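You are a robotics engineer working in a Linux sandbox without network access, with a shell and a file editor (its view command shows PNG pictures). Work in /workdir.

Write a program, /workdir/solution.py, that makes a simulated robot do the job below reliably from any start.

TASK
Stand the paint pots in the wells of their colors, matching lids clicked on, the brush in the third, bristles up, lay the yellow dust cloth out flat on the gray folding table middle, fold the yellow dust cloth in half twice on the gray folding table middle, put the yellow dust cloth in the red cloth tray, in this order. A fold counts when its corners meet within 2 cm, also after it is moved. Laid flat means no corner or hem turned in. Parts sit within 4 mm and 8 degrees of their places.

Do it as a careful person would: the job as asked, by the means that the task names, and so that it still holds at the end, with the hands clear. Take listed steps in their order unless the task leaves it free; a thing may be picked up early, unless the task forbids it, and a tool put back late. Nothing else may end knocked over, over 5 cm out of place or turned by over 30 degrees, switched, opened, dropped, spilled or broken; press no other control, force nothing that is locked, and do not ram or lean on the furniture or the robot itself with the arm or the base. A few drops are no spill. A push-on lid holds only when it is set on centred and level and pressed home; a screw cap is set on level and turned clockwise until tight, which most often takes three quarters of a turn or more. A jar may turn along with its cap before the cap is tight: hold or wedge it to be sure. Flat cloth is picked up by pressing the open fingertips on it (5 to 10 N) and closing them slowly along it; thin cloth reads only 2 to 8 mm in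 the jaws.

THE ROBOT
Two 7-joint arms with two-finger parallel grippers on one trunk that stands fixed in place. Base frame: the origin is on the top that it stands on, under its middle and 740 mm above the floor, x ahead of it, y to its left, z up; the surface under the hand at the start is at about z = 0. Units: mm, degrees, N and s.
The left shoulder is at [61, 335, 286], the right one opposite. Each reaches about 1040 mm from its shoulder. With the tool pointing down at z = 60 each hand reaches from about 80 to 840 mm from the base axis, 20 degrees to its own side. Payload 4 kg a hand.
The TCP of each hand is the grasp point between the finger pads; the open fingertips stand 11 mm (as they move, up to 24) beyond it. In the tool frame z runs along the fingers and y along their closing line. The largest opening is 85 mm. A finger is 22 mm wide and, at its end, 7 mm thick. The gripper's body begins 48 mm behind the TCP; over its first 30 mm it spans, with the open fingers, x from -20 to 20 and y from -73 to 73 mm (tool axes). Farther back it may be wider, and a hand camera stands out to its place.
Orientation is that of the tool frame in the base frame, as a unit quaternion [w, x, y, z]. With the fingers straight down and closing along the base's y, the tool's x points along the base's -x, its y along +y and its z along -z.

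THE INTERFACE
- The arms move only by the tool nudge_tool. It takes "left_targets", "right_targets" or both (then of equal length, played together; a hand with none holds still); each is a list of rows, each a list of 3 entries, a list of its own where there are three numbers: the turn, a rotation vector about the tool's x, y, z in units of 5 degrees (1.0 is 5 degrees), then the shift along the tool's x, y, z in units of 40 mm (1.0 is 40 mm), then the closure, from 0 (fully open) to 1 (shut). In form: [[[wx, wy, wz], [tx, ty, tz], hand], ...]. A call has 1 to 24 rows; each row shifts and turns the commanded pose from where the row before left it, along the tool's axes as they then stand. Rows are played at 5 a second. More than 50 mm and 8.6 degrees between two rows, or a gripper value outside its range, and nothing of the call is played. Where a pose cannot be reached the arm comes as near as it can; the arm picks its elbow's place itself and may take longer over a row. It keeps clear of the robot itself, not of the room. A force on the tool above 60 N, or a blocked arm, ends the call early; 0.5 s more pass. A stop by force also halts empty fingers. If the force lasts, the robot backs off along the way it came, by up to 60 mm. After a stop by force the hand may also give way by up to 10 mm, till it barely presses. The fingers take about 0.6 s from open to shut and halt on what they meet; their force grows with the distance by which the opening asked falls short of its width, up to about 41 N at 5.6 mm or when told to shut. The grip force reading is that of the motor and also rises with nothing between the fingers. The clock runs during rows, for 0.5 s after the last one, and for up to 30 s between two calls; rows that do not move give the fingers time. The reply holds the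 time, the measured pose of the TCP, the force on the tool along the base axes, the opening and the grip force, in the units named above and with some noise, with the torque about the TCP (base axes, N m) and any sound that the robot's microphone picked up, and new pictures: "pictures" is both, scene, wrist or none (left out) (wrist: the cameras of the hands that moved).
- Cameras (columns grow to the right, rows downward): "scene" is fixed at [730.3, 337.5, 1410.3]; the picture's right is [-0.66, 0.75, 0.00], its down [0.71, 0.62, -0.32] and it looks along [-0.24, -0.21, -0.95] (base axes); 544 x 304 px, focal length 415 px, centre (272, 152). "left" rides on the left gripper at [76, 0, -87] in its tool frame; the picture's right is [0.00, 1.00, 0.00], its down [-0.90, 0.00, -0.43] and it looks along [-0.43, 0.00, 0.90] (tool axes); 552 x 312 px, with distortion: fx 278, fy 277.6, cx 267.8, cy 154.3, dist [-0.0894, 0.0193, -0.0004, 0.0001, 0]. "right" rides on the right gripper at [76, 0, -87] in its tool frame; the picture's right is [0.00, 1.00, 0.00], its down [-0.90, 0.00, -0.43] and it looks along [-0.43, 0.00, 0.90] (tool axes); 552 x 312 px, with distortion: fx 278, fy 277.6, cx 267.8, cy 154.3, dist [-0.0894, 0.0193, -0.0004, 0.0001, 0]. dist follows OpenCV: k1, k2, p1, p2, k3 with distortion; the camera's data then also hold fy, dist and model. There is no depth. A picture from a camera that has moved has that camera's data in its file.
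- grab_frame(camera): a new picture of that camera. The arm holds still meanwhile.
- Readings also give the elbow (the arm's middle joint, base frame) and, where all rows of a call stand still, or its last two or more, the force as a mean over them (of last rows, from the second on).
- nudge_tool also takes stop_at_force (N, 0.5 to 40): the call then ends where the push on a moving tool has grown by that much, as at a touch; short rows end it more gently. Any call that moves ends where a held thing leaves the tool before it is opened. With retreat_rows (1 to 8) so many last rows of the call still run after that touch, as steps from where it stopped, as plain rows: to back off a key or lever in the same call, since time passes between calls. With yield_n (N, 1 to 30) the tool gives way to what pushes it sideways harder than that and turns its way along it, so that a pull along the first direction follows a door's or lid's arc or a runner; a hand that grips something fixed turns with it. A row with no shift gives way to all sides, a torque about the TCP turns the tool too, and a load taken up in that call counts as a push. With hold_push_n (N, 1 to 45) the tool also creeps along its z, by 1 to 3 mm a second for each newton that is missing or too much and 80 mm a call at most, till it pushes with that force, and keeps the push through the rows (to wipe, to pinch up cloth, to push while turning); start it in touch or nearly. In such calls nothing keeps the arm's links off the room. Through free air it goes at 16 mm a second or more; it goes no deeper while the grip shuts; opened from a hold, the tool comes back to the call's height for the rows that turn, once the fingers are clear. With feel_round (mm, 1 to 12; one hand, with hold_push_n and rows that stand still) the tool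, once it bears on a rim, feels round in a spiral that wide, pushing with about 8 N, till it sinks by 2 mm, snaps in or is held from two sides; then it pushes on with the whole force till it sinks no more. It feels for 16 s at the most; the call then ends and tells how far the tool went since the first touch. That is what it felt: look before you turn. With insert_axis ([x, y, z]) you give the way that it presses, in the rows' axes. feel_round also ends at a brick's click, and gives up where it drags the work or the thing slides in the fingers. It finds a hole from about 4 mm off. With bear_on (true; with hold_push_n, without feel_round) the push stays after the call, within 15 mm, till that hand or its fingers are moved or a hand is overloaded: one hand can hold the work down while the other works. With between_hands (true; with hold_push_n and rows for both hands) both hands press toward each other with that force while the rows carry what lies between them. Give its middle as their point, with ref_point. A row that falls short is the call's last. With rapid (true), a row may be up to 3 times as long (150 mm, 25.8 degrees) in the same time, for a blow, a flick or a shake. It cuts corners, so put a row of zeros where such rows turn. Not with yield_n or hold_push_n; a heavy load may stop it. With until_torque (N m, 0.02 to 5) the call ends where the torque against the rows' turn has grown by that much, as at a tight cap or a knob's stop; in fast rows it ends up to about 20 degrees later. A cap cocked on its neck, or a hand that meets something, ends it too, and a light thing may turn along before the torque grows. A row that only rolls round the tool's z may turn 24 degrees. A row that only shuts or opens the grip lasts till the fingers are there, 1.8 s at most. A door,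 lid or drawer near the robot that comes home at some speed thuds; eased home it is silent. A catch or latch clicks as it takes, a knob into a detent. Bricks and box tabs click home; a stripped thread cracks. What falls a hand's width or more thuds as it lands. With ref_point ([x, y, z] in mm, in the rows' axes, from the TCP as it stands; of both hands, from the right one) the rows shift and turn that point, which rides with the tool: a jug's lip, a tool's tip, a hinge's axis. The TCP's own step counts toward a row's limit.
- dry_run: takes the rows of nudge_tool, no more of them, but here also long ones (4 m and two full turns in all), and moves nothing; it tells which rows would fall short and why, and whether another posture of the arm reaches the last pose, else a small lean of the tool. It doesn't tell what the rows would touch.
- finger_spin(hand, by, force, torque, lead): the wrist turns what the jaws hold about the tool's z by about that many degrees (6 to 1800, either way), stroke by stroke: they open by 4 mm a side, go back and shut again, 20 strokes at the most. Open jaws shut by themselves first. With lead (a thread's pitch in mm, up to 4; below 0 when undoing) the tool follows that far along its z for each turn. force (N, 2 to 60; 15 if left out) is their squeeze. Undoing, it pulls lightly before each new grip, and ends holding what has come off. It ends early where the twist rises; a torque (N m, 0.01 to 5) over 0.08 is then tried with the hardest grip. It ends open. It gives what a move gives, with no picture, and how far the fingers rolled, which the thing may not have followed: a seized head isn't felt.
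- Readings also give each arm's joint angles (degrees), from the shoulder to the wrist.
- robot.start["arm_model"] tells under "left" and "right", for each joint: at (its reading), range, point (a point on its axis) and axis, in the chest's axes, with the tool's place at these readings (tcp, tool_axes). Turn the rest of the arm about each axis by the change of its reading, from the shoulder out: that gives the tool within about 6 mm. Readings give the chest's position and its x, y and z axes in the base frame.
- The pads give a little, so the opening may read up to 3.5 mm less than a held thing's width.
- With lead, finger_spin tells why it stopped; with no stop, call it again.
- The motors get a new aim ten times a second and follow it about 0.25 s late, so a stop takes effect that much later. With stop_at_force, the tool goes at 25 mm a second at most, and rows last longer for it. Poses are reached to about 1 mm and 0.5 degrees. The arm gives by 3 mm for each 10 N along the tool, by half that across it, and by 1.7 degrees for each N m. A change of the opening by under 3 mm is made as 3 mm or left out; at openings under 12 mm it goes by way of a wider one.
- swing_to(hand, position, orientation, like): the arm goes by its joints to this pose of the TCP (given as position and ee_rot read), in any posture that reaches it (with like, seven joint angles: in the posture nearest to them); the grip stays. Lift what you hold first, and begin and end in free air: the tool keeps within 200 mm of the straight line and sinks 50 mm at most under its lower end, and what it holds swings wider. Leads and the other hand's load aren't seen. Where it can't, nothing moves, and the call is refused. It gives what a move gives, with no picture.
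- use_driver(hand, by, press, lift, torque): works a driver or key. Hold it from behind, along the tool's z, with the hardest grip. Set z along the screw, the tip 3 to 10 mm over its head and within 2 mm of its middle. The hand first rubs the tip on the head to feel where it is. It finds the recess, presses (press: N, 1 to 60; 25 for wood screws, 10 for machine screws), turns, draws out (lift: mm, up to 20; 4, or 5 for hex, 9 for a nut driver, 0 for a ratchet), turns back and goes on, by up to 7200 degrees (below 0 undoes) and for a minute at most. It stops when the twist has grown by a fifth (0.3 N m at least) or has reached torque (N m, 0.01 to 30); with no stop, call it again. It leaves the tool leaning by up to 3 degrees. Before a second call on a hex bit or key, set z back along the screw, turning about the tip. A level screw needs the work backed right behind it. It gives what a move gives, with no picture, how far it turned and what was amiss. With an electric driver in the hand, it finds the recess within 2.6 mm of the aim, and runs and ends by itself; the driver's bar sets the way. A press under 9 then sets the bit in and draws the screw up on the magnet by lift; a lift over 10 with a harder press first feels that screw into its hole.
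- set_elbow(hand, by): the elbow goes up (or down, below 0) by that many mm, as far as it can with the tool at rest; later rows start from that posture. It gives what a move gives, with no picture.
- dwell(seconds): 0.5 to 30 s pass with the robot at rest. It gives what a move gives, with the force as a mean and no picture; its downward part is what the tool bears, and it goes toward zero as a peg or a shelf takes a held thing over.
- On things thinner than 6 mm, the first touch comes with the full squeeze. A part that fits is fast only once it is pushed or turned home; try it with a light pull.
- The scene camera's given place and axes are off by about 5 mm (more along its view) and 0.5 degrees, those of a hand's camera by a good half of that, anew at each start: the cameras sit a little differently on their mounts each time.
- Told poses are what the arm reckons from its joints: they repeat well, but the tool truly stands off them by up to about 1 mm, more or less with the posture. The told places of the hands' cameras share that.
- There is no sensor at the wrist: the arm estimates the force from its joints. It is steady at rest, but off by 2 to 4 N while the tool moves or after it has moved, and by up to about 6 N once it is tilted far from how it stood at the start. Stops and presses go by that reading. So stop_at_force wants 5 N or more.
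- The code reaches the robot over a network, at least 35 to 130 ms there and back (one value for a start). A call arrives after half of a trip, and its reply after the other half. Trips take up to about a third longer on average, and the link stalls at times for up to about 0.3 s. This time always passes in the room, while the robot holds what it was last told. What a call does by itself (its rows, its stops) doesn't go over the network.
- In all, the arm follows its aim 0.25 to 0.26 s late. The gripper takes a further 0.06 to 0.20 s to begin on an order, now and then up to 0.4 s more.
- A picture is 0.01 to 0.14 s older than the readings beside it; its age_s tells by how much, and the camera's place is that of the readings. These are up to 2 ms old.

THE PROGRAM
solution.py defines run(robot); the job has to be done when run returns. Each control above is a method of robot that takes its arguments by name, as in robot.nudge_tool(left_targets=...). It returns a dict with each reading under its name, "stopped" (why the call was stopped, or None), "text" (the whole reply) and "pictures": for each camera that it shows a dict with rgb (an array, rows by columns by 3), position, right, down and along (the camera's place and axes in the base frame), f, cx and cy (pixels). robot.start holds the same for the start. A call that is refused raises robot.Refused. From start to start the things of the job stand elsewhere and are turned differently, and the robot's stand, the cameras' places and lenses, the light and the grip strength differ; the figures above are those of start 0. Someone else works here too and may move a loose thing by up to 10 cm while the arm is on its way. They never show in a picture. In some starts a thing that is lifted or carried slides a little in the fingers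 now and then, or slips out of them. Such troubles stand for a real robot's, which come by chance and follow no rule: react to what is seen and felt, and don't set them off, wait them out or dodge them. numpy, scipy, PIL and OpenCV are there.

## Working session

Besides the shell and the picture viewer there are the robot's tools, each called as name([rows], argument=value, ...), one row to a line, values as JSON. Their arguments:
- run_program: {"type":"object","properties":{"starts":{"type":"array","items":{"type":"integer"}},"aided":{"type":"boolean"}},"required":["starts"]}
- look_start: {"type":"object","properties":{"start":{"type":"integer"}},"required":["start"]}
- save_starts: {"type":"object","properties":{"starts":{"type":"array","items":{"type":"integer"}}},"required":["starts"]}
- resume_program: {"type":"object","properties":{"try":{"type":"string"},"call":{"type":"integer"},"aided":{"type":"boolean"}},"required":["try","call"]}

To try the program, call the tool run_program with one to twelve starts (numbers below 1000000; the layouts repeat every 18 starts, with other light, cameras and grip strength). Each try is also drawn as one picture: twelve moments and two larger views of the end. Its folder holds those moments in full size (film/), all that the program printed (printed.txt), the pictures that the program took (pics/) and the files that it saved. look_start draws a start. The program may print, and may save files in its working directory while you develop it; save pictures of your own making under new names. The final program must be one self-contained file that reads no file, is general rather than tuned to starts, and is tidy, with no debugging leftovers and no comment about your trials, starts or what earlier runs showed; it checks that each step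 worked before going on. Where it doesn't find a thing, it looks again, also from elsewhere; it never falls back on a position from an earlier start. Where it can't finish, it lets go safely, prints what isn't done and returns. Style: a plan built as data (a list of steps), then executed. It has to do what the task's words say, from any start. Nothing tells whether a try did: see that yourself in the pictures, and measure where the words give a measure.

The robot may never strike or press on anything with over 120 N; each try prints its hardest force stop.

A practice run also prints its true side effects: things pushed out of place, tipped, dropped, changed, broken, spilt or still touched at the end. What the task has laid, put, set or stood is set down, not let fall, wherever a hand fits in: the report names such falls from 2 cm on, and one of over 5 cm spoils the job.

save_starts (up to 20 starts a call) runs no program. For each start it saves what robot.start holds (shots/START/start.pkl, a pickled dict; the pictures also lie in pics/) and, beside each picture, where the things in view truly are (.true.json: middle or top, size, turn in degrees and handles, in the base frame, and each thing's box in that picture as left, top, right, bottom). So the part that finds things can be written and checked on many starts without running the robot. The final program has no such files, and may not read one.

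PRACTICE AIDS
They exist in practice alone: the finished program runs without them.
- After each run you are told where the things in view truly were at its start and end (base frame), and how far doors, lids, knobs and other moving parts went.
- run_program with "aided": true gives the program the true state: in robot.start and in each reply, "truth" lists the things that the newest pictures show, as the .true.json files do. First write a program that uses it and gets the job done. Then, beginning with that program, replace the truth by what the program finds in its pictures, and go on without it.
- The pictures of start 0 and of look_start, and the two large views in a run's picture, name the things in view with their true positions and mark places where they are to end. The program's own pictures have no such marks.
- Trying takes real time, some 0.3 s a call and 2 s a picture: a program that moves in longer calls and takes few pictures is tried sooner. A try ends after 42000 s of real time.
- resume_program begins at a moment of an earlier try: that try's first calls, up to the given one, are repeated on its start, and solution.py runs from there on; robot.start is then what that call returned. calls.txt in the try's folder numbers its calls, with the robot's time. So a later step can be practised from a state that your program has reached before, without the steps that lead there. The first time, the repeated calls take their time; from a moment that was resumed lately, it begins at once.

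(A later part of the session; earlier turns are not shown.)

```bash
cd /workdir && mkdir -p old && cp -r src old/src_027 2>/dev/null; ls old; wc -l src/*.py; cat build.sh; cat src/a_core.py
```

```text
src_016
src_018
src_019
src_020
src_022
src_023
src_025
src_026
src_027
   263 src/a_core.py
   372 src/b_plan.py
   183 src/c_sight.py
   280 src/d_things.py
    58 src/dev.py
    70 src/dev2.py
   376 src/e_parts.py
   159 src/f_sheet.py
   394 src/g_cloth.py
   326 src/h_work.py
    66 src/i_main.py
    94 src/x1.py
   126 src/x10.py
    83 src/x11.py
     9 src/x12.py
     4 src/x13.py
    77 src/x2.py
   127 src/x3.py
    85 src/x4.py
   135 src/x5.py
   183 src/x6.py
    17 src/x7.py
     5 src/x8.py
   127 src/x9.py
  3619 total
#!/bin/bash
# usage: build.sh [extra files...]
cd /workdir; cat src/[a-z]_*.py "$@" > solution.py; python3 -c "import ast;ast.parse(open('solution.py').read())"
import contextlib
import dataclasses
import functools
import itertools
import math
import re

import cv2
import numpy as np
from scipy import ndimage, optimize
from scipy.spatial.transform import Rotation

FULL_OPEN = 85.0
CAMERA_TILT = 25.5
CAMERA_PLACE = np.array([76.0, 0.0, -87.0])
WRIST_TO_TCP = 309.5
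GIVE = 0.3                      # mm that the arm gives along the tool for each newton


class Trouble(Exception):
    """A step cannot go on as planned."""


# ---------------------------------------------------------------- geometry
# A hand's pose is seven numbers: x, y, z of the TCP, the heading of the tool's x (the camera's side),
# the lean of the fingers toward the base's x and y, in degrees, and the opening.

def unit(v):
    v = np.asarray(v, float)
    return v / max(np.linalg.norm(v), 1e-9)


def apart(a, b):
    return float(np.linalg.norm(np.asarray(a)[:2] - np.asarray(b)[:2]))


def heading(degrees):
    return np.array([math.cos(math.radians(degrees)), math.sin(math.radians(degrees))])


def bearing(v):
    return math.degrees(math.atan2(v[1], v[0]))


def wrap(degrees, period=360.0):
    return (degrees + period / 2) % period - period / 2


def across(v):
    return np.array([-v[1], v[0]])


def spun(v, degrees):
    """Vectors in the plane, turned anticlockwise."""
    c, s = heading(degrees)
    return np.asarray(v, float) @ np.array([[c, s], [-s, c]])


def pose(xy, z, yaw, lean=(0.0, 0.0), opening=FULL_OPEN):
    return np.array([xy[0], xy[1], z, yaw, lean[0], lean[1], opening], float)


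def axes_of(p):
    """The tool's axes, as columns, for one pose or an array of poses."""
    flat = np.radians(np.reshape(p, (-1, 7))[:, 3:6])
    zero = np.zeros(len(flat))
    c, s = np.cos(flat[:, 0]), np.sin(flat[:, 0])
    upright = np.stack([c, s, zero, s, -c, zero, zero, zero, zero - 1], 1).reshape(-1, 3, 3)
    lean = Rotation.from_rotvec(np.c_[flat[:, 2], -flat[:, 1], zero]).as_matrix()
    return (lean @ upright).reshape(np.shape(p)[:-1] + (3, 3))


def pose_of(position, axes, near_yaw, opening):
    z = axes[:, 2]
    lean = unit(z[:2]) * math.degrees(math.acos(np.clip(-z[2], -1, 1)))
    upright = Rotation.from_rotvec([-lean[1], lean[0], 0.0], degrees=True).as_matrix() @ axes
    return pose(position, position[2], near_yaw + wrap(bearing(upright[:, 0]) - near_yaw), lean, opening)


def moved(p, dxy=(0.0, 0.0), dz=0.0, opening=None):
    p = p + np.array([dxy[0], dxy[1], dz, 0, 0, 0, 0.0])
    if opening is not None:
        p[6] = opening
    return p


def tip_reach(opening):
    """How far the fingertips stand beyond the TCP at this opening."""
    return 24.0 - 0.935 * (56.94 - np.sqrt(57.15 ** 2 - (opening / 2 - 4.9) ** 2))


def tip_pose(xy, z, yaw, lean=(0.0, 0.0), opening=0.0):
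    """The pose that puts the middle between the fingertips at this place."""
    return by_tips(pose(xy, z, yaw, lean, opening))


def by_tips(poses):
    """Poses given by the place of the fingertips, as poses of the TCP."""
    poses = np.array(poses)
    poses[..., :3] -= axes_of(poses)[..., 2] * tip_reach(poses[..., 6, None])
    return poses


def tip_of(p):
    return p[:3] + axes_of(p)[:, 2] * tip_reach(p[6])


def view_pose(xy, height, yaw, tilt=CAMERA_TILT, opening=FULL_OPEN):
    """The pose whose camera looks at this place from this height: straight down at the full tilt."""
    p = pose(np.asarray(xy)[:2] + heading(yaw) * height * math.tan(math.radians(CAMERA_TILT - tilt)),
             height, yaw, heading(yaw) * tilt, opening)
    p[:3] -= axes_of(p) @ CAMERA_PLACE
    return p


def rows_between(a, b, step=45.0, angle=8.0):
    d = b - a
    tilt, lean = math.hypot(d[4], d[5]), max(math.hypot(a[4], a[5]), math.hypot(b[4], b[5]))
    return max(np.linalg.norm(d[:3]) / step, math.hypot(abs(d[3]) + tilt * lean / 120, tilt) / angle)


# ---------------------------------------------------------------- the arms

class Kinematics:
    """An arm's joints, worked for many postures at once."""

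    def __init__(self, model, chest, chest_axes, sign):
        frame = np.array(chest_axes, float).T
        self.sign = sign
        self.rest = np.radians(model["at"])
        self.limits = np.array(model["range"], float)
        self.points = np.array(model["point"]) @ frame.T + chest
        self.axes = np.array([unit(a) for a in model["axis"]]) @ frame.T
        self.skews = np.array([np.cross(np.eye(3), a) for a in self.axes])
        self.tcp = frame @ model["tcp"] + chest
        self.tool = Rotation.from_matrix(frame @ np.array(model["tool_axes"]).T).as_matrix()
        self.foot, self.shoulder = self.points[0], self.points[1]
        self.upper = np.linalg.norm(self.points[3] - self.points[1])
        self.fore = np.linalg.norm(self.points[5] - self.points[3])

    def forward(self, q):
        """For each posture: the TCP, the tool's axes, and each joint's point and axis."""
        rot, shift = np.tile(np.eye(3), (len(q), 1, 1)), np.zeros((len(q), 3))
        points, axes = np.empty((len(q), 7, 3)), np.empty((len(q), 7, 3))
        for i, skew in enumerate(self.skews):
            points[:, i], axes[:, i] = rot @ self.points[i] + shift, rot @ self.axes[i]
            angle = (q[:, i] - self.rest[i])[:, None, None]
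            rot = rot @ (np.eye(3) + np.sin(angle) * skew + (1 - np.cos(angle)) * (skew @ skew))
            shift = points[:, i] - rot @ self.points[i]
        return rot @ self.tcp + shift, rot @ self.tool, points, axes

    def follow(self, q, poses, rounds=3):
        """The postures that the least joint motion reaches, their joints' points, and the misses in mm."""
        goal, q = axes_of(poses), q.copy()
        for left in range(rounds, -1, -1):
            tcp, tool, points, axes = self.forward(q)
            twist = np.cross(tool, goal, axis=1).sum(2) / 2
            miss = np.c_[poses[:, :3] - tcp, 200 * twist]
            size = np.linalg.norm(miss, axis=1)
            if not left or size.max() < 1:
                return q, points, size
            jac = np.concatenate([np.cross(axes, tcp[:, None] - points), 200 * axes], 2)
            miss *= np.minimum(1, 120 / np.maximum(size, 1e-6))[:, None]
            q += (jac @ np.linalg.solve(jac.transpose(0, 2, 1) @ jac + 60 * np.eye(6), miss[..., None]))[..., 0]

    def upright(self, poses):
        """The postures with the elbow up that reach these poses."""
        z = axes_of(poses)[:, :, 2]
        arm = poses[:, :3] - WRIST_TO_TCP * z - self.shoulder
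        span = np.clip(np.linalg.norm(arm, axis=1), abs(self.upper - self.fore) + 1, self.upper + self.fore - 1)
        azimuth = np.arctan2(arm[:, 1], arm[:, 0])
        lift = np.arctan2(np.hypot(arm[:, 0], arm[:, 1]), arm[:, 2]) - np.arccos(
            (self.upper ** 2 + span ** 2 - self.fore ** 2) / (2 * self.upper * span))
        bend = np.arccos((span ** 2 - self.upper ** 2 - self.fore ** 2) / (2 * self.upper * self.fore))
        pitch = np.arctan2(z[:, 0] * np.cos(azimuth) + z[:, 1] * np.sin(azimuth), z[:, 2]) % (2 * np.pi)
        roll = -self.sign * (np.radians(poses[:, 3]) - azimuth)
        q = np.c_[-self.sign * azimuth, lift, 0 * lift, bend, 0 * lift, pitch - lift - bend, roll]
        return self.follow(q, poses, 12)[0]


def swivel(points):
    """How far the elbow has swung out of the upright plane through the shoulder and the wrist, in degrees."""
    upper, reach = points[..., 3, :] - points[..., 1, :], points[..., 5, :] - points[..., 1, :]
    side = np.cross([0, 0, 1.0], reach)
    over = np.cross(reach, side) / np.linalg.norm(reach, axis=-1, keepdims=True)
    return abs(np.degrees(np.arctan2((upper * side).sum(-1), (upper * over).sum(-1))))


class Hand:
    """One arm: its model, its newest readings and the pose that it was last told."""

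    def __init__(self, side, start):
        self.side = side
        self.sign = 1 if side == "left" else -1
        self.model = Kinematics(start["arm_model"][side], np.array(start["chest position"]), start["chest axes"],
                                self.sign)
        self.read(start)
        self.aim = moved(self.pose, opening=FULL_OPEN)

    def read(self, reply):
        def get(name):
            return np.array(reply[f"{self.side}_{name}"], float)

        w, x, y, z = get("ee_rot")
        self.joints = np.radians(get("joint angles"))
        self.swivel = float(swivel(self.model.forward(self.joints[None])[2])[0])
        self.force = get("wrist_force")
        self.opening = float(get("gripper_width"))
        rolled = self.joints.copy()
        rolled[[4, 6]] = 0
        axes = self.model.forward(rolled[None])[3][0]
        yaw = wrap(bearing(axes[5]) - 90) - self.sign * math.degrees(
            self.joints[6] + self.joints[4] * math.cos(self.joints[5]))
        self.pose = pose_of(get("position"), Rotation.from_quat([x, y, z, w]).as_matrix(), yaw, self.opening)

    def outward(self, xy):
        """The heading from the shoulder to this place: the middle of the wrist's range there."""
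        return bearing(np.asarray(xy)[:2] - self.model.shoulder[:2])

    def yaws(self, xy, yaw, period=180.0):
        """The headings, whole periods from this one, that lie in the wrist's range at this place."""
        middle = self.outward(xy)
        first = middle + wrap(yaw - middle, period)
        count = int(180 / period) + 1
        return [first + k * period for k in range(-count, count + 1) if abs(first + k * period - middle) < 165]


class Path:
    """Rows for one hand or both, gathered before they are played."""

    def __init__(self, *hands):
        self.hands = hands
        self.rows = {hand: [hand.aim] for hand in hands}

    def ends(self):
        return [self.rows[hand][-1] for hand in self.hands]

    def to(self, *goals, speed=220.0, rows=1):
        """Straight on to one pose for each hand, at most at this speed in mm/s."""
        count = max([rows] + [math.ceil(rows_between(a, b, speed / 5) - 1e-6) for a, b in zip(self.ends(), goals)])
        for hand, start, goal in zip(self.hands, self.ends(), goals):
            self.rows[hand] += [start + (goal - start) * i / count for i in range(1, count + 1)]
        return self

    def through(self, keys, speed=220.0):
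        """On through a list of poses for each hand, without halting at them."""
        keys = np.array([np.vstack([start, way]) for start, way in zip(self.ends(), keys)])
        legs = [max(rows_between(a, b, speed / 5) for a, b in zip(keys[:, i], keys[:, i + 1])) + 1e-6
                for i in range(keys.shape[1] - 1)]
        marks = np.r_[0, np.cumsum(legs)]
        times = np.linspace(0, marks[-1], math.ceil(marks[-1]) + 1)[1:]
        for hand, way in zip(self.hands, keys):
            self.rows[hand] += list(np.array([np.interp(times, marks, column) for column in way.T]).T)
        return self

    def up(self, dz, **how):
        return self.to(*[moved(p, dz=dz) for p in self.ends()], **how)

    def grip(self, opening, rows=1):
        return self.to(*[moved(p, opening=opening) for p in self.ends()], rows=rows)

    def wait(self, rows):
        return self.to(*self.ends(), rows=rows)
```

```bash
cd /workdir && cat src/b_plan.py
```

```text
# ---------------------------------------------------------------- rehearsing a motion

FORBIDDEN = 100.0               # the cost from which a way is not gone
SAFE_HEIGHT = 130.0             # fingertips this high pass over all that stands on the table
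SWING_HEIGHT = 180.0            # and from this height they do so in a swing, which may sink

# Balls that cover the hand, in the tool's axes: x, y when shut, y gained for each mm of opening, z, radius.
FINGER_BALLS = np.array([(x, s * y, s * 0.5, z, r) for s in (-1, 1) for x, y, z, r in (
    (-6, 3, -5, 5), (6, 3, -5, 5), (-5, 5, -18, 7), (5, 5, -18, 7), (0, 9, -32, 11), (0, 16, -48, 15))])
PALM_BALLS = np.array([(0, -41, -0.14, -68, 22), (0, 41, 0.14, -68, 22), (0, 0, 0, -75, 28), (0, 0, 0, -115, 44),
                       (0, 0, 0, -160, 46), (0, 0, 0, -210, 46), (0, 0, 0, -260, 48), (0, 0, 0, -310, 54),
                       (78, 0, 0, -97, 33), (45, 0, 0, -120, 30)])
HAND_BALLS = np.vstack([FINGER_BALLS, PALM_BALLS])
COLUMN_HEIGHTS = np.arange(30.0, 300, 50)
BALL_RADII = np.r_[HAND_BALLS[:, 4], [48.0] * 4, [54.0] * 6, [52.0] * len(COLUMN_HEIGHTS)]
OUTER = slice(0, len(HAND_BALLS))
COARSE = np.r_[4, 10, len(FINGER_BALLS):len(BALL_RADII)]
COARSE_RADII = BALL_RADII[COARSE] + np.r_[18, 18, [0] * (len(COARSE) - 2)]
DRIFT_RADII = COARSE_RADII + 16 * (COARSE >= len(HAND_BALLS))       # an elbow's place is less sure than a hand's
# The robot's own middle: its foot, the plate on it, the mast and the head.
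TRUNK_BALLS = np.array([(0, 0, 15, 54), (45, 0, 98, 36), (0, 0, 98, 40), (-50, 0, 98, 40), (-100, 0, 98, 45)]
                       + [(-0.27 * z, 0, 100 + z, 32) for z in range(40, 800, 45)] + [(-220, 0, 950, 130)], float)


def hand_balls(poses):
    opening = poses[..., 6, None]
    z = HAND_BALLS[:, 3] + (np.arange(len(HAND_BALLS)) < len(FINGER_BALLS)) * tip_reach(opening)
    local = np.stack([HAND_BALLS[:, 0] + 0 * z, HAND_BALLS[:, 1] + HAND_BALLS[:, 2] * opening, z], -1)
    return poses[..., None, :3] + local @ np.swapaxes(axes_of(poses), -1, -2)


def arm_balls(model, poses, points):
    shoulder, elbow, wrist = (points[..., i, None, :] for i in (1, 3, 5))
    column = np.c_[np.tile(model.foot[:2], (len(COLUMN_HEIGHTS), 1)), COLUMN_HEIGHTS]
    return np.concatenate([hand_balls(poses),
                           wrist + (elbow - wrist) * np.linspace(0.2, 0.8, 4)[:, None],
                           elbow + (shoulder - elbow) * np.linspace(0, 0.85, 6)[:, None],
                           np.broadcast_to(column, poses.shape[:-1] + column.shape)], -2)


def subdivided(rows, parts):
    """Rows along the second axis, with each step between them cut into so many parts."""
    steps = [rows[:, :-1] + np.diff(rows, axis=1) * i / parts for i in range(1, parts + 1)]
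    return np.concatenate([rows[:, :1], np.stack(steps, 2).reshape(len(rows), -1, *rows.shape[2:])], 1)


def gap_between(a, a_radii, b, b_radii):
    """The least gap between two sets of balls, over all leading axes."""
    square = (a ** 2).sum(-1)[..., :, None] + (b ** 2).sum(-1)[..., None, :] - 2 * a @ np.swapaxes(b, -1, -2)
    return (np.sqrt(np.maximum(square, 0)) - a_radii[:, None] - b_radii).min((-1, -2))


def block(a, b, radius, height):
    """Something that stands on the table: a line in the plane, a radius round it, and its height."""
    return np.array([a[0], a[1], b[0], b[1], radius, height], float)


def table_top(left_edge):
    return block((-1e4, left_edge - 1e5), (1e4, left_edge - 1e5), 1e5, 0)


def plan_gap(xy, blocks):
    """How far each point lies from each block's outline, seen from above."""
    start, line = blocks[:, :2], blocks[:, 2:4] - blocks[:, :2]
    offset = np.asarray(xy)[..., None, :2] - start
    along = np.clip((offset * line).sum(-1) / np.maximum((line ** 2).sum(-1), 1e-9), 0, 1)
    return np.linalg.norm(offset - along[..., None] * line, axis=-1) - blocks[:, 4]


def block_gap(balls, radii, blocks):
    if not len(blocks):
        return np.full(balls.shape[:-2], 1e3)
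    blocks = np.array(blocks)
    side, above = plan_gap(balls, blocks), balls[..., 2, None] - blocks[:, 5]
    gap = np.hypot(np.maximum(side, 0), np.maximum(above, 0)) + np.minimum(np.maximum(side, above), 0)
    return (gap - radii[:, None]).min((-1, -2))


def squeeze(margin, hard, easy):
    """A cost that is nothing with an easy margin, 1 at the hard limit and forbidding beyond it."""
    short = np.maximum(easy - margin, 0) / (easy - hard)
    return np.where(margin < hard, FORBIDDEN * short, short ** 2)


def tightest(margins, hard, easy, leaving=False):
    """The cost of the least margin along the second axis. A way may leave a place that is too tight."""
    return squeeze(margins.min(1) + leaving * np.maximum(hard + 3 - margins[:, 0], 0), hard, easy)


LEANS = np.array([[(x, y) for y in range(-40, 41, 8)] for x in range(-32, 33, 8)], float)


def lean_strains(hand, tips, leans):
    """How hard it comes to the arm to have its fingertips at each place with each of that place's leans."""
    angle = np.radians(np.linalg.norm(leans, axis=-1, keepdims=True))
    back = np.concatenate([-np.radians(leans) * np.sinc(angle / np.pi), np.cos(angle)], -1)
    arm = tips[:, None, None] + back * (WRIST_TO_TCP + 24) - hand.model.shoulder
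    span, aside = np.linalg.norm(arm, axis=-1), np.linalg.norm(arm[..., :2], axis=-1)
    trunk = gap_between(tips[:, None, None, None] + back[..., None, :] * np.array([[110.0], [220.0], [330.0]]),
                        np.full(3, 52.0), TRUNK_BALLS[:9, :3], TRUNK_BALLS[:9, 3])
    return sum((np.maximum(short, 0) / scale) ** 2 for short, scale in (
        (280 - span, 14), (span - 695, 14), (190 - aside, 40), (35 - trunk, 12), (angle[..., 0] - 0.72, 0.03)))


def easy_leans(tips, wishes):
    """For each hand and place of its fingertips, a lean near the wished one that keeps the arm at ease.

    Hands that are near each other splay apart, and lean alike along the line between them."""
    first, last = (tips[hand][:, :2] for hand in (list(tips)[0], list(tips)[-1]))
    span = np.linalg.norm(last - first, axis=1)[:, None, None, None]
    line = np.where(span > 1, (last - first)[:, None, None] / np.maximum(span, 1), [1.0, 0.0])
    grid = LEANS[..., :1] * line + LEANS[..., 1:] * line[..., ::-1] * [-1, 1]
    costs, splays = {}, {}
    for hand, side in zip(tips, (1, -1)):
        splays[hand] = line * side * np.clip((160 - span) / 6, 0, 12) * (span > 1)
        costs[hand] = lean_strains(hand, tips[hand], grid + splays[hand]) \
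            + ((grid - wishes[:, None, None]) ** 2).sum(-1) / 15 ** 2
    shared = sum(cost.min(2, keepdims=True) for cost in costs.values())
    leans = {}
    for hand, cost in costs.items():
        cost = np.where(span[..., 0] < 200, cost - cost.min(2, keepdims=True) + shared, cost)
        weight = np.exp(-4 * (cost - cost.min((1, 2), keepdims=True)))[..., None]
        leans[hand] = (weight * grid).sum((1, 2)) / weight.sum((1, 2)) + splays[hand][:, 0, 0]
    return leans


class Rehearsal:
    """Ways that one hand might go, each a list of key poses, tried on the arm's model."""

    def __init__(self, hand, ways, blocks, steps=3, from_here=False):
        self.ways = np.array(ways)
        model, poses = hand.model, subdivided(self.ways, steps)
        q = np.tile(hand.joints, (len(ways), 1)) if from_here else model.upright(poses[:, 0])
        joints, points, misses = [], [], []
        for i in range(poses.shape[1]):
            q, at, miss = model.follow(q, poses[:, i], 6)
            joints.append(q), points.append(at), misses.append(miss)
        joints, points = np.degrees(np.stack(joints, 1)), np.stack(points, 1)
        self.swivel = swivel(points)
        balls = arm_balls(model, *[subdivided(rows, 4 if from_here else 1) for rows in (poses, points)])
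        self.balls, hand_only = balls[:, :, COARSE], (balls[:, :, OUTER], BALL_RADII[OUTER])
        self.trunk_gap = gap_between(self.balls, DRIFT_RADII, TRUNK_BALLS[:, :3], TRUNK_BALLS[:, 3])
        own, palm = len(BALL_RADII) - len(COLUMN_HEIGHTS) - 1, len(FINGER_BALLS)
        cost = functools.partial(tightest, leaving=from_here)
        self.parts = {
            "reach": squeeze(-np.max(misses, 0), -6.0, -2.0),
            "joints": cost(np.minimum(joints - model.limits[:, 0], model.limits[:, 1] - joints),
                           np.array([8, 8, 8, 2.5, 8, 3, 7]), np.array([40, 30, 60, 14, 50, 15, 35])).sum(1),
            "posture": (np.minimum(joints[:, int(from_here):, 1].min(1), 0) / 16) ** 2 + (self.swivel.max(1) / 40) ** 2,
            "trunk": cost(self.trunk_gap, 8, 35),
            "column": cost(gap_between(*hand_only, balls[:, :, own:], BALL_RADII[own:]), 15, 45),
            "things": 3 * cost(block_gap(*hand_only, blocks[1:]), 1.5, 14),
            "table": cost(block_gap(balls[:, :, palm:own], BALL_RADII[palm:own], blocks[:1]), 6, 20)}
        self.cost = sum(self.parts.values())

    def clear_of(self, balls):
        return tightest(gap_between(self.balls, COARSE_RADII, balls, COARSE_RADII), 10, 45)


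class Body:
    """The robot's controls."""

    def __init__(self, robot):
        self.robot = robot
        self.left, self.right = self.hands = [Hand(side, robot.start) for side in ("left", "right")]
        self.reply = robot.start
        self.heard, self.row_reached = "", 0
        self.table = table_top(1e4)
        self.things = lambda: []

    def blocks(self):
        """The table's top and then all that stands on it."""
        return [self.table] + self.things()

    def other(self, hand):
        return self.right if hand is self.left else self.left

    def take(self, reply):
        self.reply = reply
        self.heard += reply["text"]
        for hand in self.hands:
            hand.read(reply)
        return reply["stopped"]

    @staticmethod
    def row(a, b):
        axes = axes_of(a)
        spin = Rotation.from_matrix(axes.T @ axes_of(b)).as_rotvec(degrees=True) / 5
        return [spin.tolist(), (axes.T @ (b[:3] - a[:3]) / 40).tolist(), float(np.clip(1 - b[6] / FULL_OPEN, 0, 1))]

    def rows_at_ease(self, path, first):
        """How many rows of a path, from this one on, can be played before an elbow has drifted far, or near the robot."""
        rows = {hand: np.array(path.rows[hand][first:first + 25]) for hand in path.hands}
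        if not any(len(poses) > 2 and rows_between(poses.min(0), poses.max(0)) > 1.2 for poses in rows.values()):
            return 24
        trials = [Rehearsal(hand, [poses[::2]], [self.table], 1, True) for hand, poses in rows.items()]
        between = gap_between(trials[0].balls, COARSE_RADII, trials[1].balls, COARSE_RADII) if len(trials) == 2 else math.inf
        astray = [(trial.swivel > 50) | (trial.swivel > 14) & (np.minimum(trial.trunk_gap, between + 12)[:, ::4] < 18)
                  for trial in trials]
        return min([24, *2 * np.flatnonzero(np.any(astray, 0)) - 2])

    def play(self, path, **options):
        """Plays a path; tells why it stopped early, or None."""
        first, count = 0, len(path.rows[path.hands[0]]) - 1
        while first < count:
            length = 24 if options else self.rows_at_ease(path, first)
            if length < 3:
                self.raise_elbows(path.hands, 9)
                length = max(3, self.rows_at_ease(path, first))
            rows = {hand: path.rows[hand][first:first + length + 1] for hand in path.hands}
            targets = {hand.side + "_targets": [self.row(a, b) for a, b in zip(poses, poses[1:])]
                       for hand, poses in rows.items()}
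            stopped = self.take(self.robot.nudge_tool(**targets, **options))
            for hand, poses in rows.items():
                hand.aim = poses[-1]
                if stopped or "hold_push_n" in options or rows_between(hand.aim, hand.pose, 1.6, 1.0) > 1:
                    down = axes_of(hand.pose)[:, 2]
                    load = -float(hand.force @ down)
                    hand.aim = moved(hand.pose, opening=hand.aim[6])
                    hand.aim[:3] += down * GIVE * (load if load > 4 and not stopped else 0)
            if stopped:
                row = re.search(r"row (\d+)", stopped)
                self.row_reached = min(count, first + (int(row.group(1)) if row else length))
                return stopped
            first += length
        return None

    def play_out(self, path):
        """Plays a path to its end, also where the cloth leaves a hand on the way; tells whether it did leave."""
        stopped, left = self.play(path), False
        while stopped:
            if "left the tool" not in stopped:
                raise Trouble(f"the way is barred: {stopped}")
            rest = [path.rows[hand][self.row_reached:] for hand in path.hands]
            path, left = Path(*path.hands).through(rest, 130), True
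            stopped = self.play(path)
        return left

    def rate(self, ways):
        """The cost of each way. Both hands go the ways of the same number together; a hand with none rests."""
        trials = [Rehearsal(hand, ways.get(hand, [[self.rest_pose(hand)]]), self.blocks()) for hand in self.hands]
        return trials[0].cost + trials[1].cost + 2 * trials[0].clear_of(trials[1].balls)

    def polish(self, ways, stiffness, rounds=5, count=36):
        """Searches at random for leans that make these ways easier; the fingertips keep their places.

        For each key, the stiffness is the cost of ten degrees; the first key keeps its lean. Gives the cost and the ways."""
        random = np.random.default_rng(0)
        tips = {hand: np.array([np.r_[tip_of(p), p[3:]] for p in way]) for hand, way in ways.items()}
        places = np.linspace(0, 4, len(stiffness))[:, None]
        blend = np.maximum(0, 1 - abs(places - np.arange(1, 5)))
        blend[1:, 0] = np.maximum(blend[1:, 0], places[1:, 0] < 1)
        best, spread = np.zeros((len(ways), 4, 2)), 9.0
        for _ in range(rounds):
            shape = (count,) + best.shape
            draws = best + spread * (random.normal(size=shape) * 0.6 + random.normal(size=(count, 1, 4, 2)) * 0.7) \
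                * (random.random((count, 1, 4, 1)) < 0.7)
            draws[0] = best
            offsets = np.zeros((count, len(ways), len(stiffness), 7))
            offsets[..., 4:6] = blend @ draws
            tried = {hand: by_tips(keys + offsets[:, i]) for i, (hand, keys) in enumerate(tips.items())}
            costs = self.rate(tried) + ((offsets / 10) ** 2).sum((1, 3)) @ stiffness
            i = np.argmin(costs)
            best, spread = draws[i], spread * (0.9 if costs[i] > FORBIDDEN else 0.6)
        return float(costs[i]), {hand: keys[i] for hand, keys in tried.items()}

    def swing(self, hand, goal):
        """Goes by the joints to this pose, with the elbow up; tells what hindered it, or None."""
        if tip_of(hand.aim)[2] < SWING_HEIGHT - 10:
            self.play(Path(hand).up(SWING_HEIGHT - tip_of(hand.aim)[2]))
        x, y, z, w = Rotation.from_matrix(axes_of(goal)).as_quat()
        like = np.degrees(hand.model.upright(goal[None])[0])
        try:
            stopped = self.take(self.robot.swing_to(hand=hand.side, position=goal[:3].tolist(),
                                                    orientation=[w, x, y, z], like=like.tolist()))
        except self.robot.Refused as refusal:
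            return str(refusal)
        hand.aim = moved(hand.pose, opening=hand.aim[6])
        return stopped

    def rest_pose(self, hand):
        return pose((410, 450) if hand is self.left else (420, -350), 260, 5, opening=hand.aim[6])

    def routes(self, hand, goal):
        """Ways of five keys from where the hand is to the goal: at once, early or late, over the top or by the side."""
        start, rest = hand.aim, self.rest_pose(hand)
        quarters = [start + (goal - start) * i / 4 for i in range(5)]
        bow = np.outer([0, 0.8, 1, 0.8, 0], np.eye(7)[2] * 90)
        out = np.outer([0, 0.8, 1, 0.8, 0], np.r_[heading(hand.outward(quarters[2])) * 110, np.zeros(5)])
        rest[3] = quarters[2][3]
        ways = np.array([quarters, quarters + bow, quarters + out, quarters + out + bow,
                         [start, quarters[2], goal, goal, goal], [start, start, start, quarters[2], goal],
                         [start, rest, rest, rest, goal], [start, rest, goal, goal, goal]])
        lengths = [sum(rows_between(a, b) for a, b in zip(way, way[1:])) for way in ways]
        return ways, np.array(lengths) / 25 + [0, 0.1, 0.1, 0.2, 0.3, 0.3, 0.3, 0.3]

    def best_route(self, goals):
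        """The best routes of the left and the right hand to their goals, and their cost."""
        routes = [self.routes(hand, goals[hand]) for hand in self.hands]
        trials = [Rehearsal(hand, ways, self.blocks(), from_here=True) for hand, (ways, _) in zip(self.hands, routes)]
        left, right = (trial.cost + extra for trial, (_, extra) in zip(trials, routes))
        gaps = gap_between(trials[0].balls[:, :, None], COARSE_RADII, trials[1].balls.swapaxes(0, 1), COARSE_RADII)
        total = left[:, None] + right + 2 * tightest(gaps, 8, 45, True)
        i, j = np.unravel_index(np.argmin(total), total.shape)
        return (routes[0][0][i], routes[1][0][j]), float(total[i, j])

    def route(self, goals):
        """The best routes to the goals, and their cost; a hand with no goal gives way if it must."""
        ways, cost = self.best_route({hand: goals.get(hand, hand.aim) for hand in self.hands})
        if len(goals) == 1 and cost > 2:
            aside = self.best_route({hand: goals.get(hand, self.rest_pose(hand)) for hand in self.hands})
            ways, cost = min((ways, cost), (aside[0], aside[1] + 0.5), key=lambda choice: choice[1])
        return ways, cost

    def go(self, ways):
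        moving = {hand: way for hand, way in zip(self.hands, ways) if np.ptp(way, axis=0).max() > 1e-6}
        return self.play(Path(*moving).through(moving.values())) if moving else None

    def draw_near(self, goals):
        """Goes a part of the way and sets the elbows right there, since they drift on long ways; tells whether it could."""
        for shares in ((1, 0.7), (0.7, 1), (0.7, 0.7), (1, 0), (0, 1), (0.4, 0.4)):
            ways, cost = self.best_route({hand: hand.aim + (goals.get(hand, hand.aim) - hand.aim) * share
                                          for hand, share in zip(self.hands, shares)})
            if cost < 8:
                stopped = self.go(ways)
                self.raise_elbows(self.hands, 9)
                return not stopped
        return False

    def travel(self, goals):
        """Takes the hands through free air to these poses."""
        low = [hand for hand in goals if tip_of(hand.aim)[2] < SAFE_HEIGHT - 25
               and np.linalg.norm((hand.aim - goals[hand])[:3]) > 45]
        if low:
            self.play(Path(*low).to(*[moved(hand.aim, dz=SAFE_HEIGHT - tip_of(hand.aim)[2]) for hand in low]))
        self.raise_elbows(goals, 28)
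        ways, cost = self.route(goals)
        if cost >= FORBIDDEN and self.draw_near(goals):
            ways, cost = self.route(goals)
        stopped = self.go(ways) if cost < FORBIDDEN else self.swing_round(goals)
        if not stopped and not self.arrived(goals):
            stopped = self.swing_round(goals) or (None if self.arrived(goals) else "an arm fell short")
        if stopped:
            raise Trouble(f"the way is barred: {stopped}")

    def raise_elbows(self, hands, drift):
        """Brings back up the elbows that have swung sideways by more than so many degrees."""
        for hand in hands:
            if hand.swivel > drift:
                with contextlib.suppress(self.robot.Refused):
                    self.take(self.robot.set_elbow(hand=hand.side, by=150))

    def arrived(self, goals):
        """Whether the hands are at their goals, with the arms at ease."""
        self.raise_elbows(goals, 13)
        return all(rows_between(hand.pose, goal, 12, 5) < 1 and hand.swivel < 40 for hand, goal in goals.items())

    def swing_round(self, goals):
        """Reaches the goals by the joints and by way of the rest poses, where no straight route serves."""
        for hand in sorted(self.hands, key=lambda hand: -hand.sign * hand.aim[1]):
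            if rows_between(hand.aim, self.rest_pose(hand)) > 0.5 or hand.swivel > 25:
                self.swing(hand, self.rest_pose(hand))
        ways, cost = self.best_route({hand: goals.get(hand, hand.aim) for hand in self.hands})
        if cost < FORBIDDEN:
            return self.go(ways)
        for hand, goal in goals.items():
            stopped = self.swing(hand, moved(goal, dz=max(0.0, SWING_HEIGHT - tip_of(goal)[2])))
            if stopped:
                return stopped
        return self.play(Path(*goals).to(*goals.values()))
```

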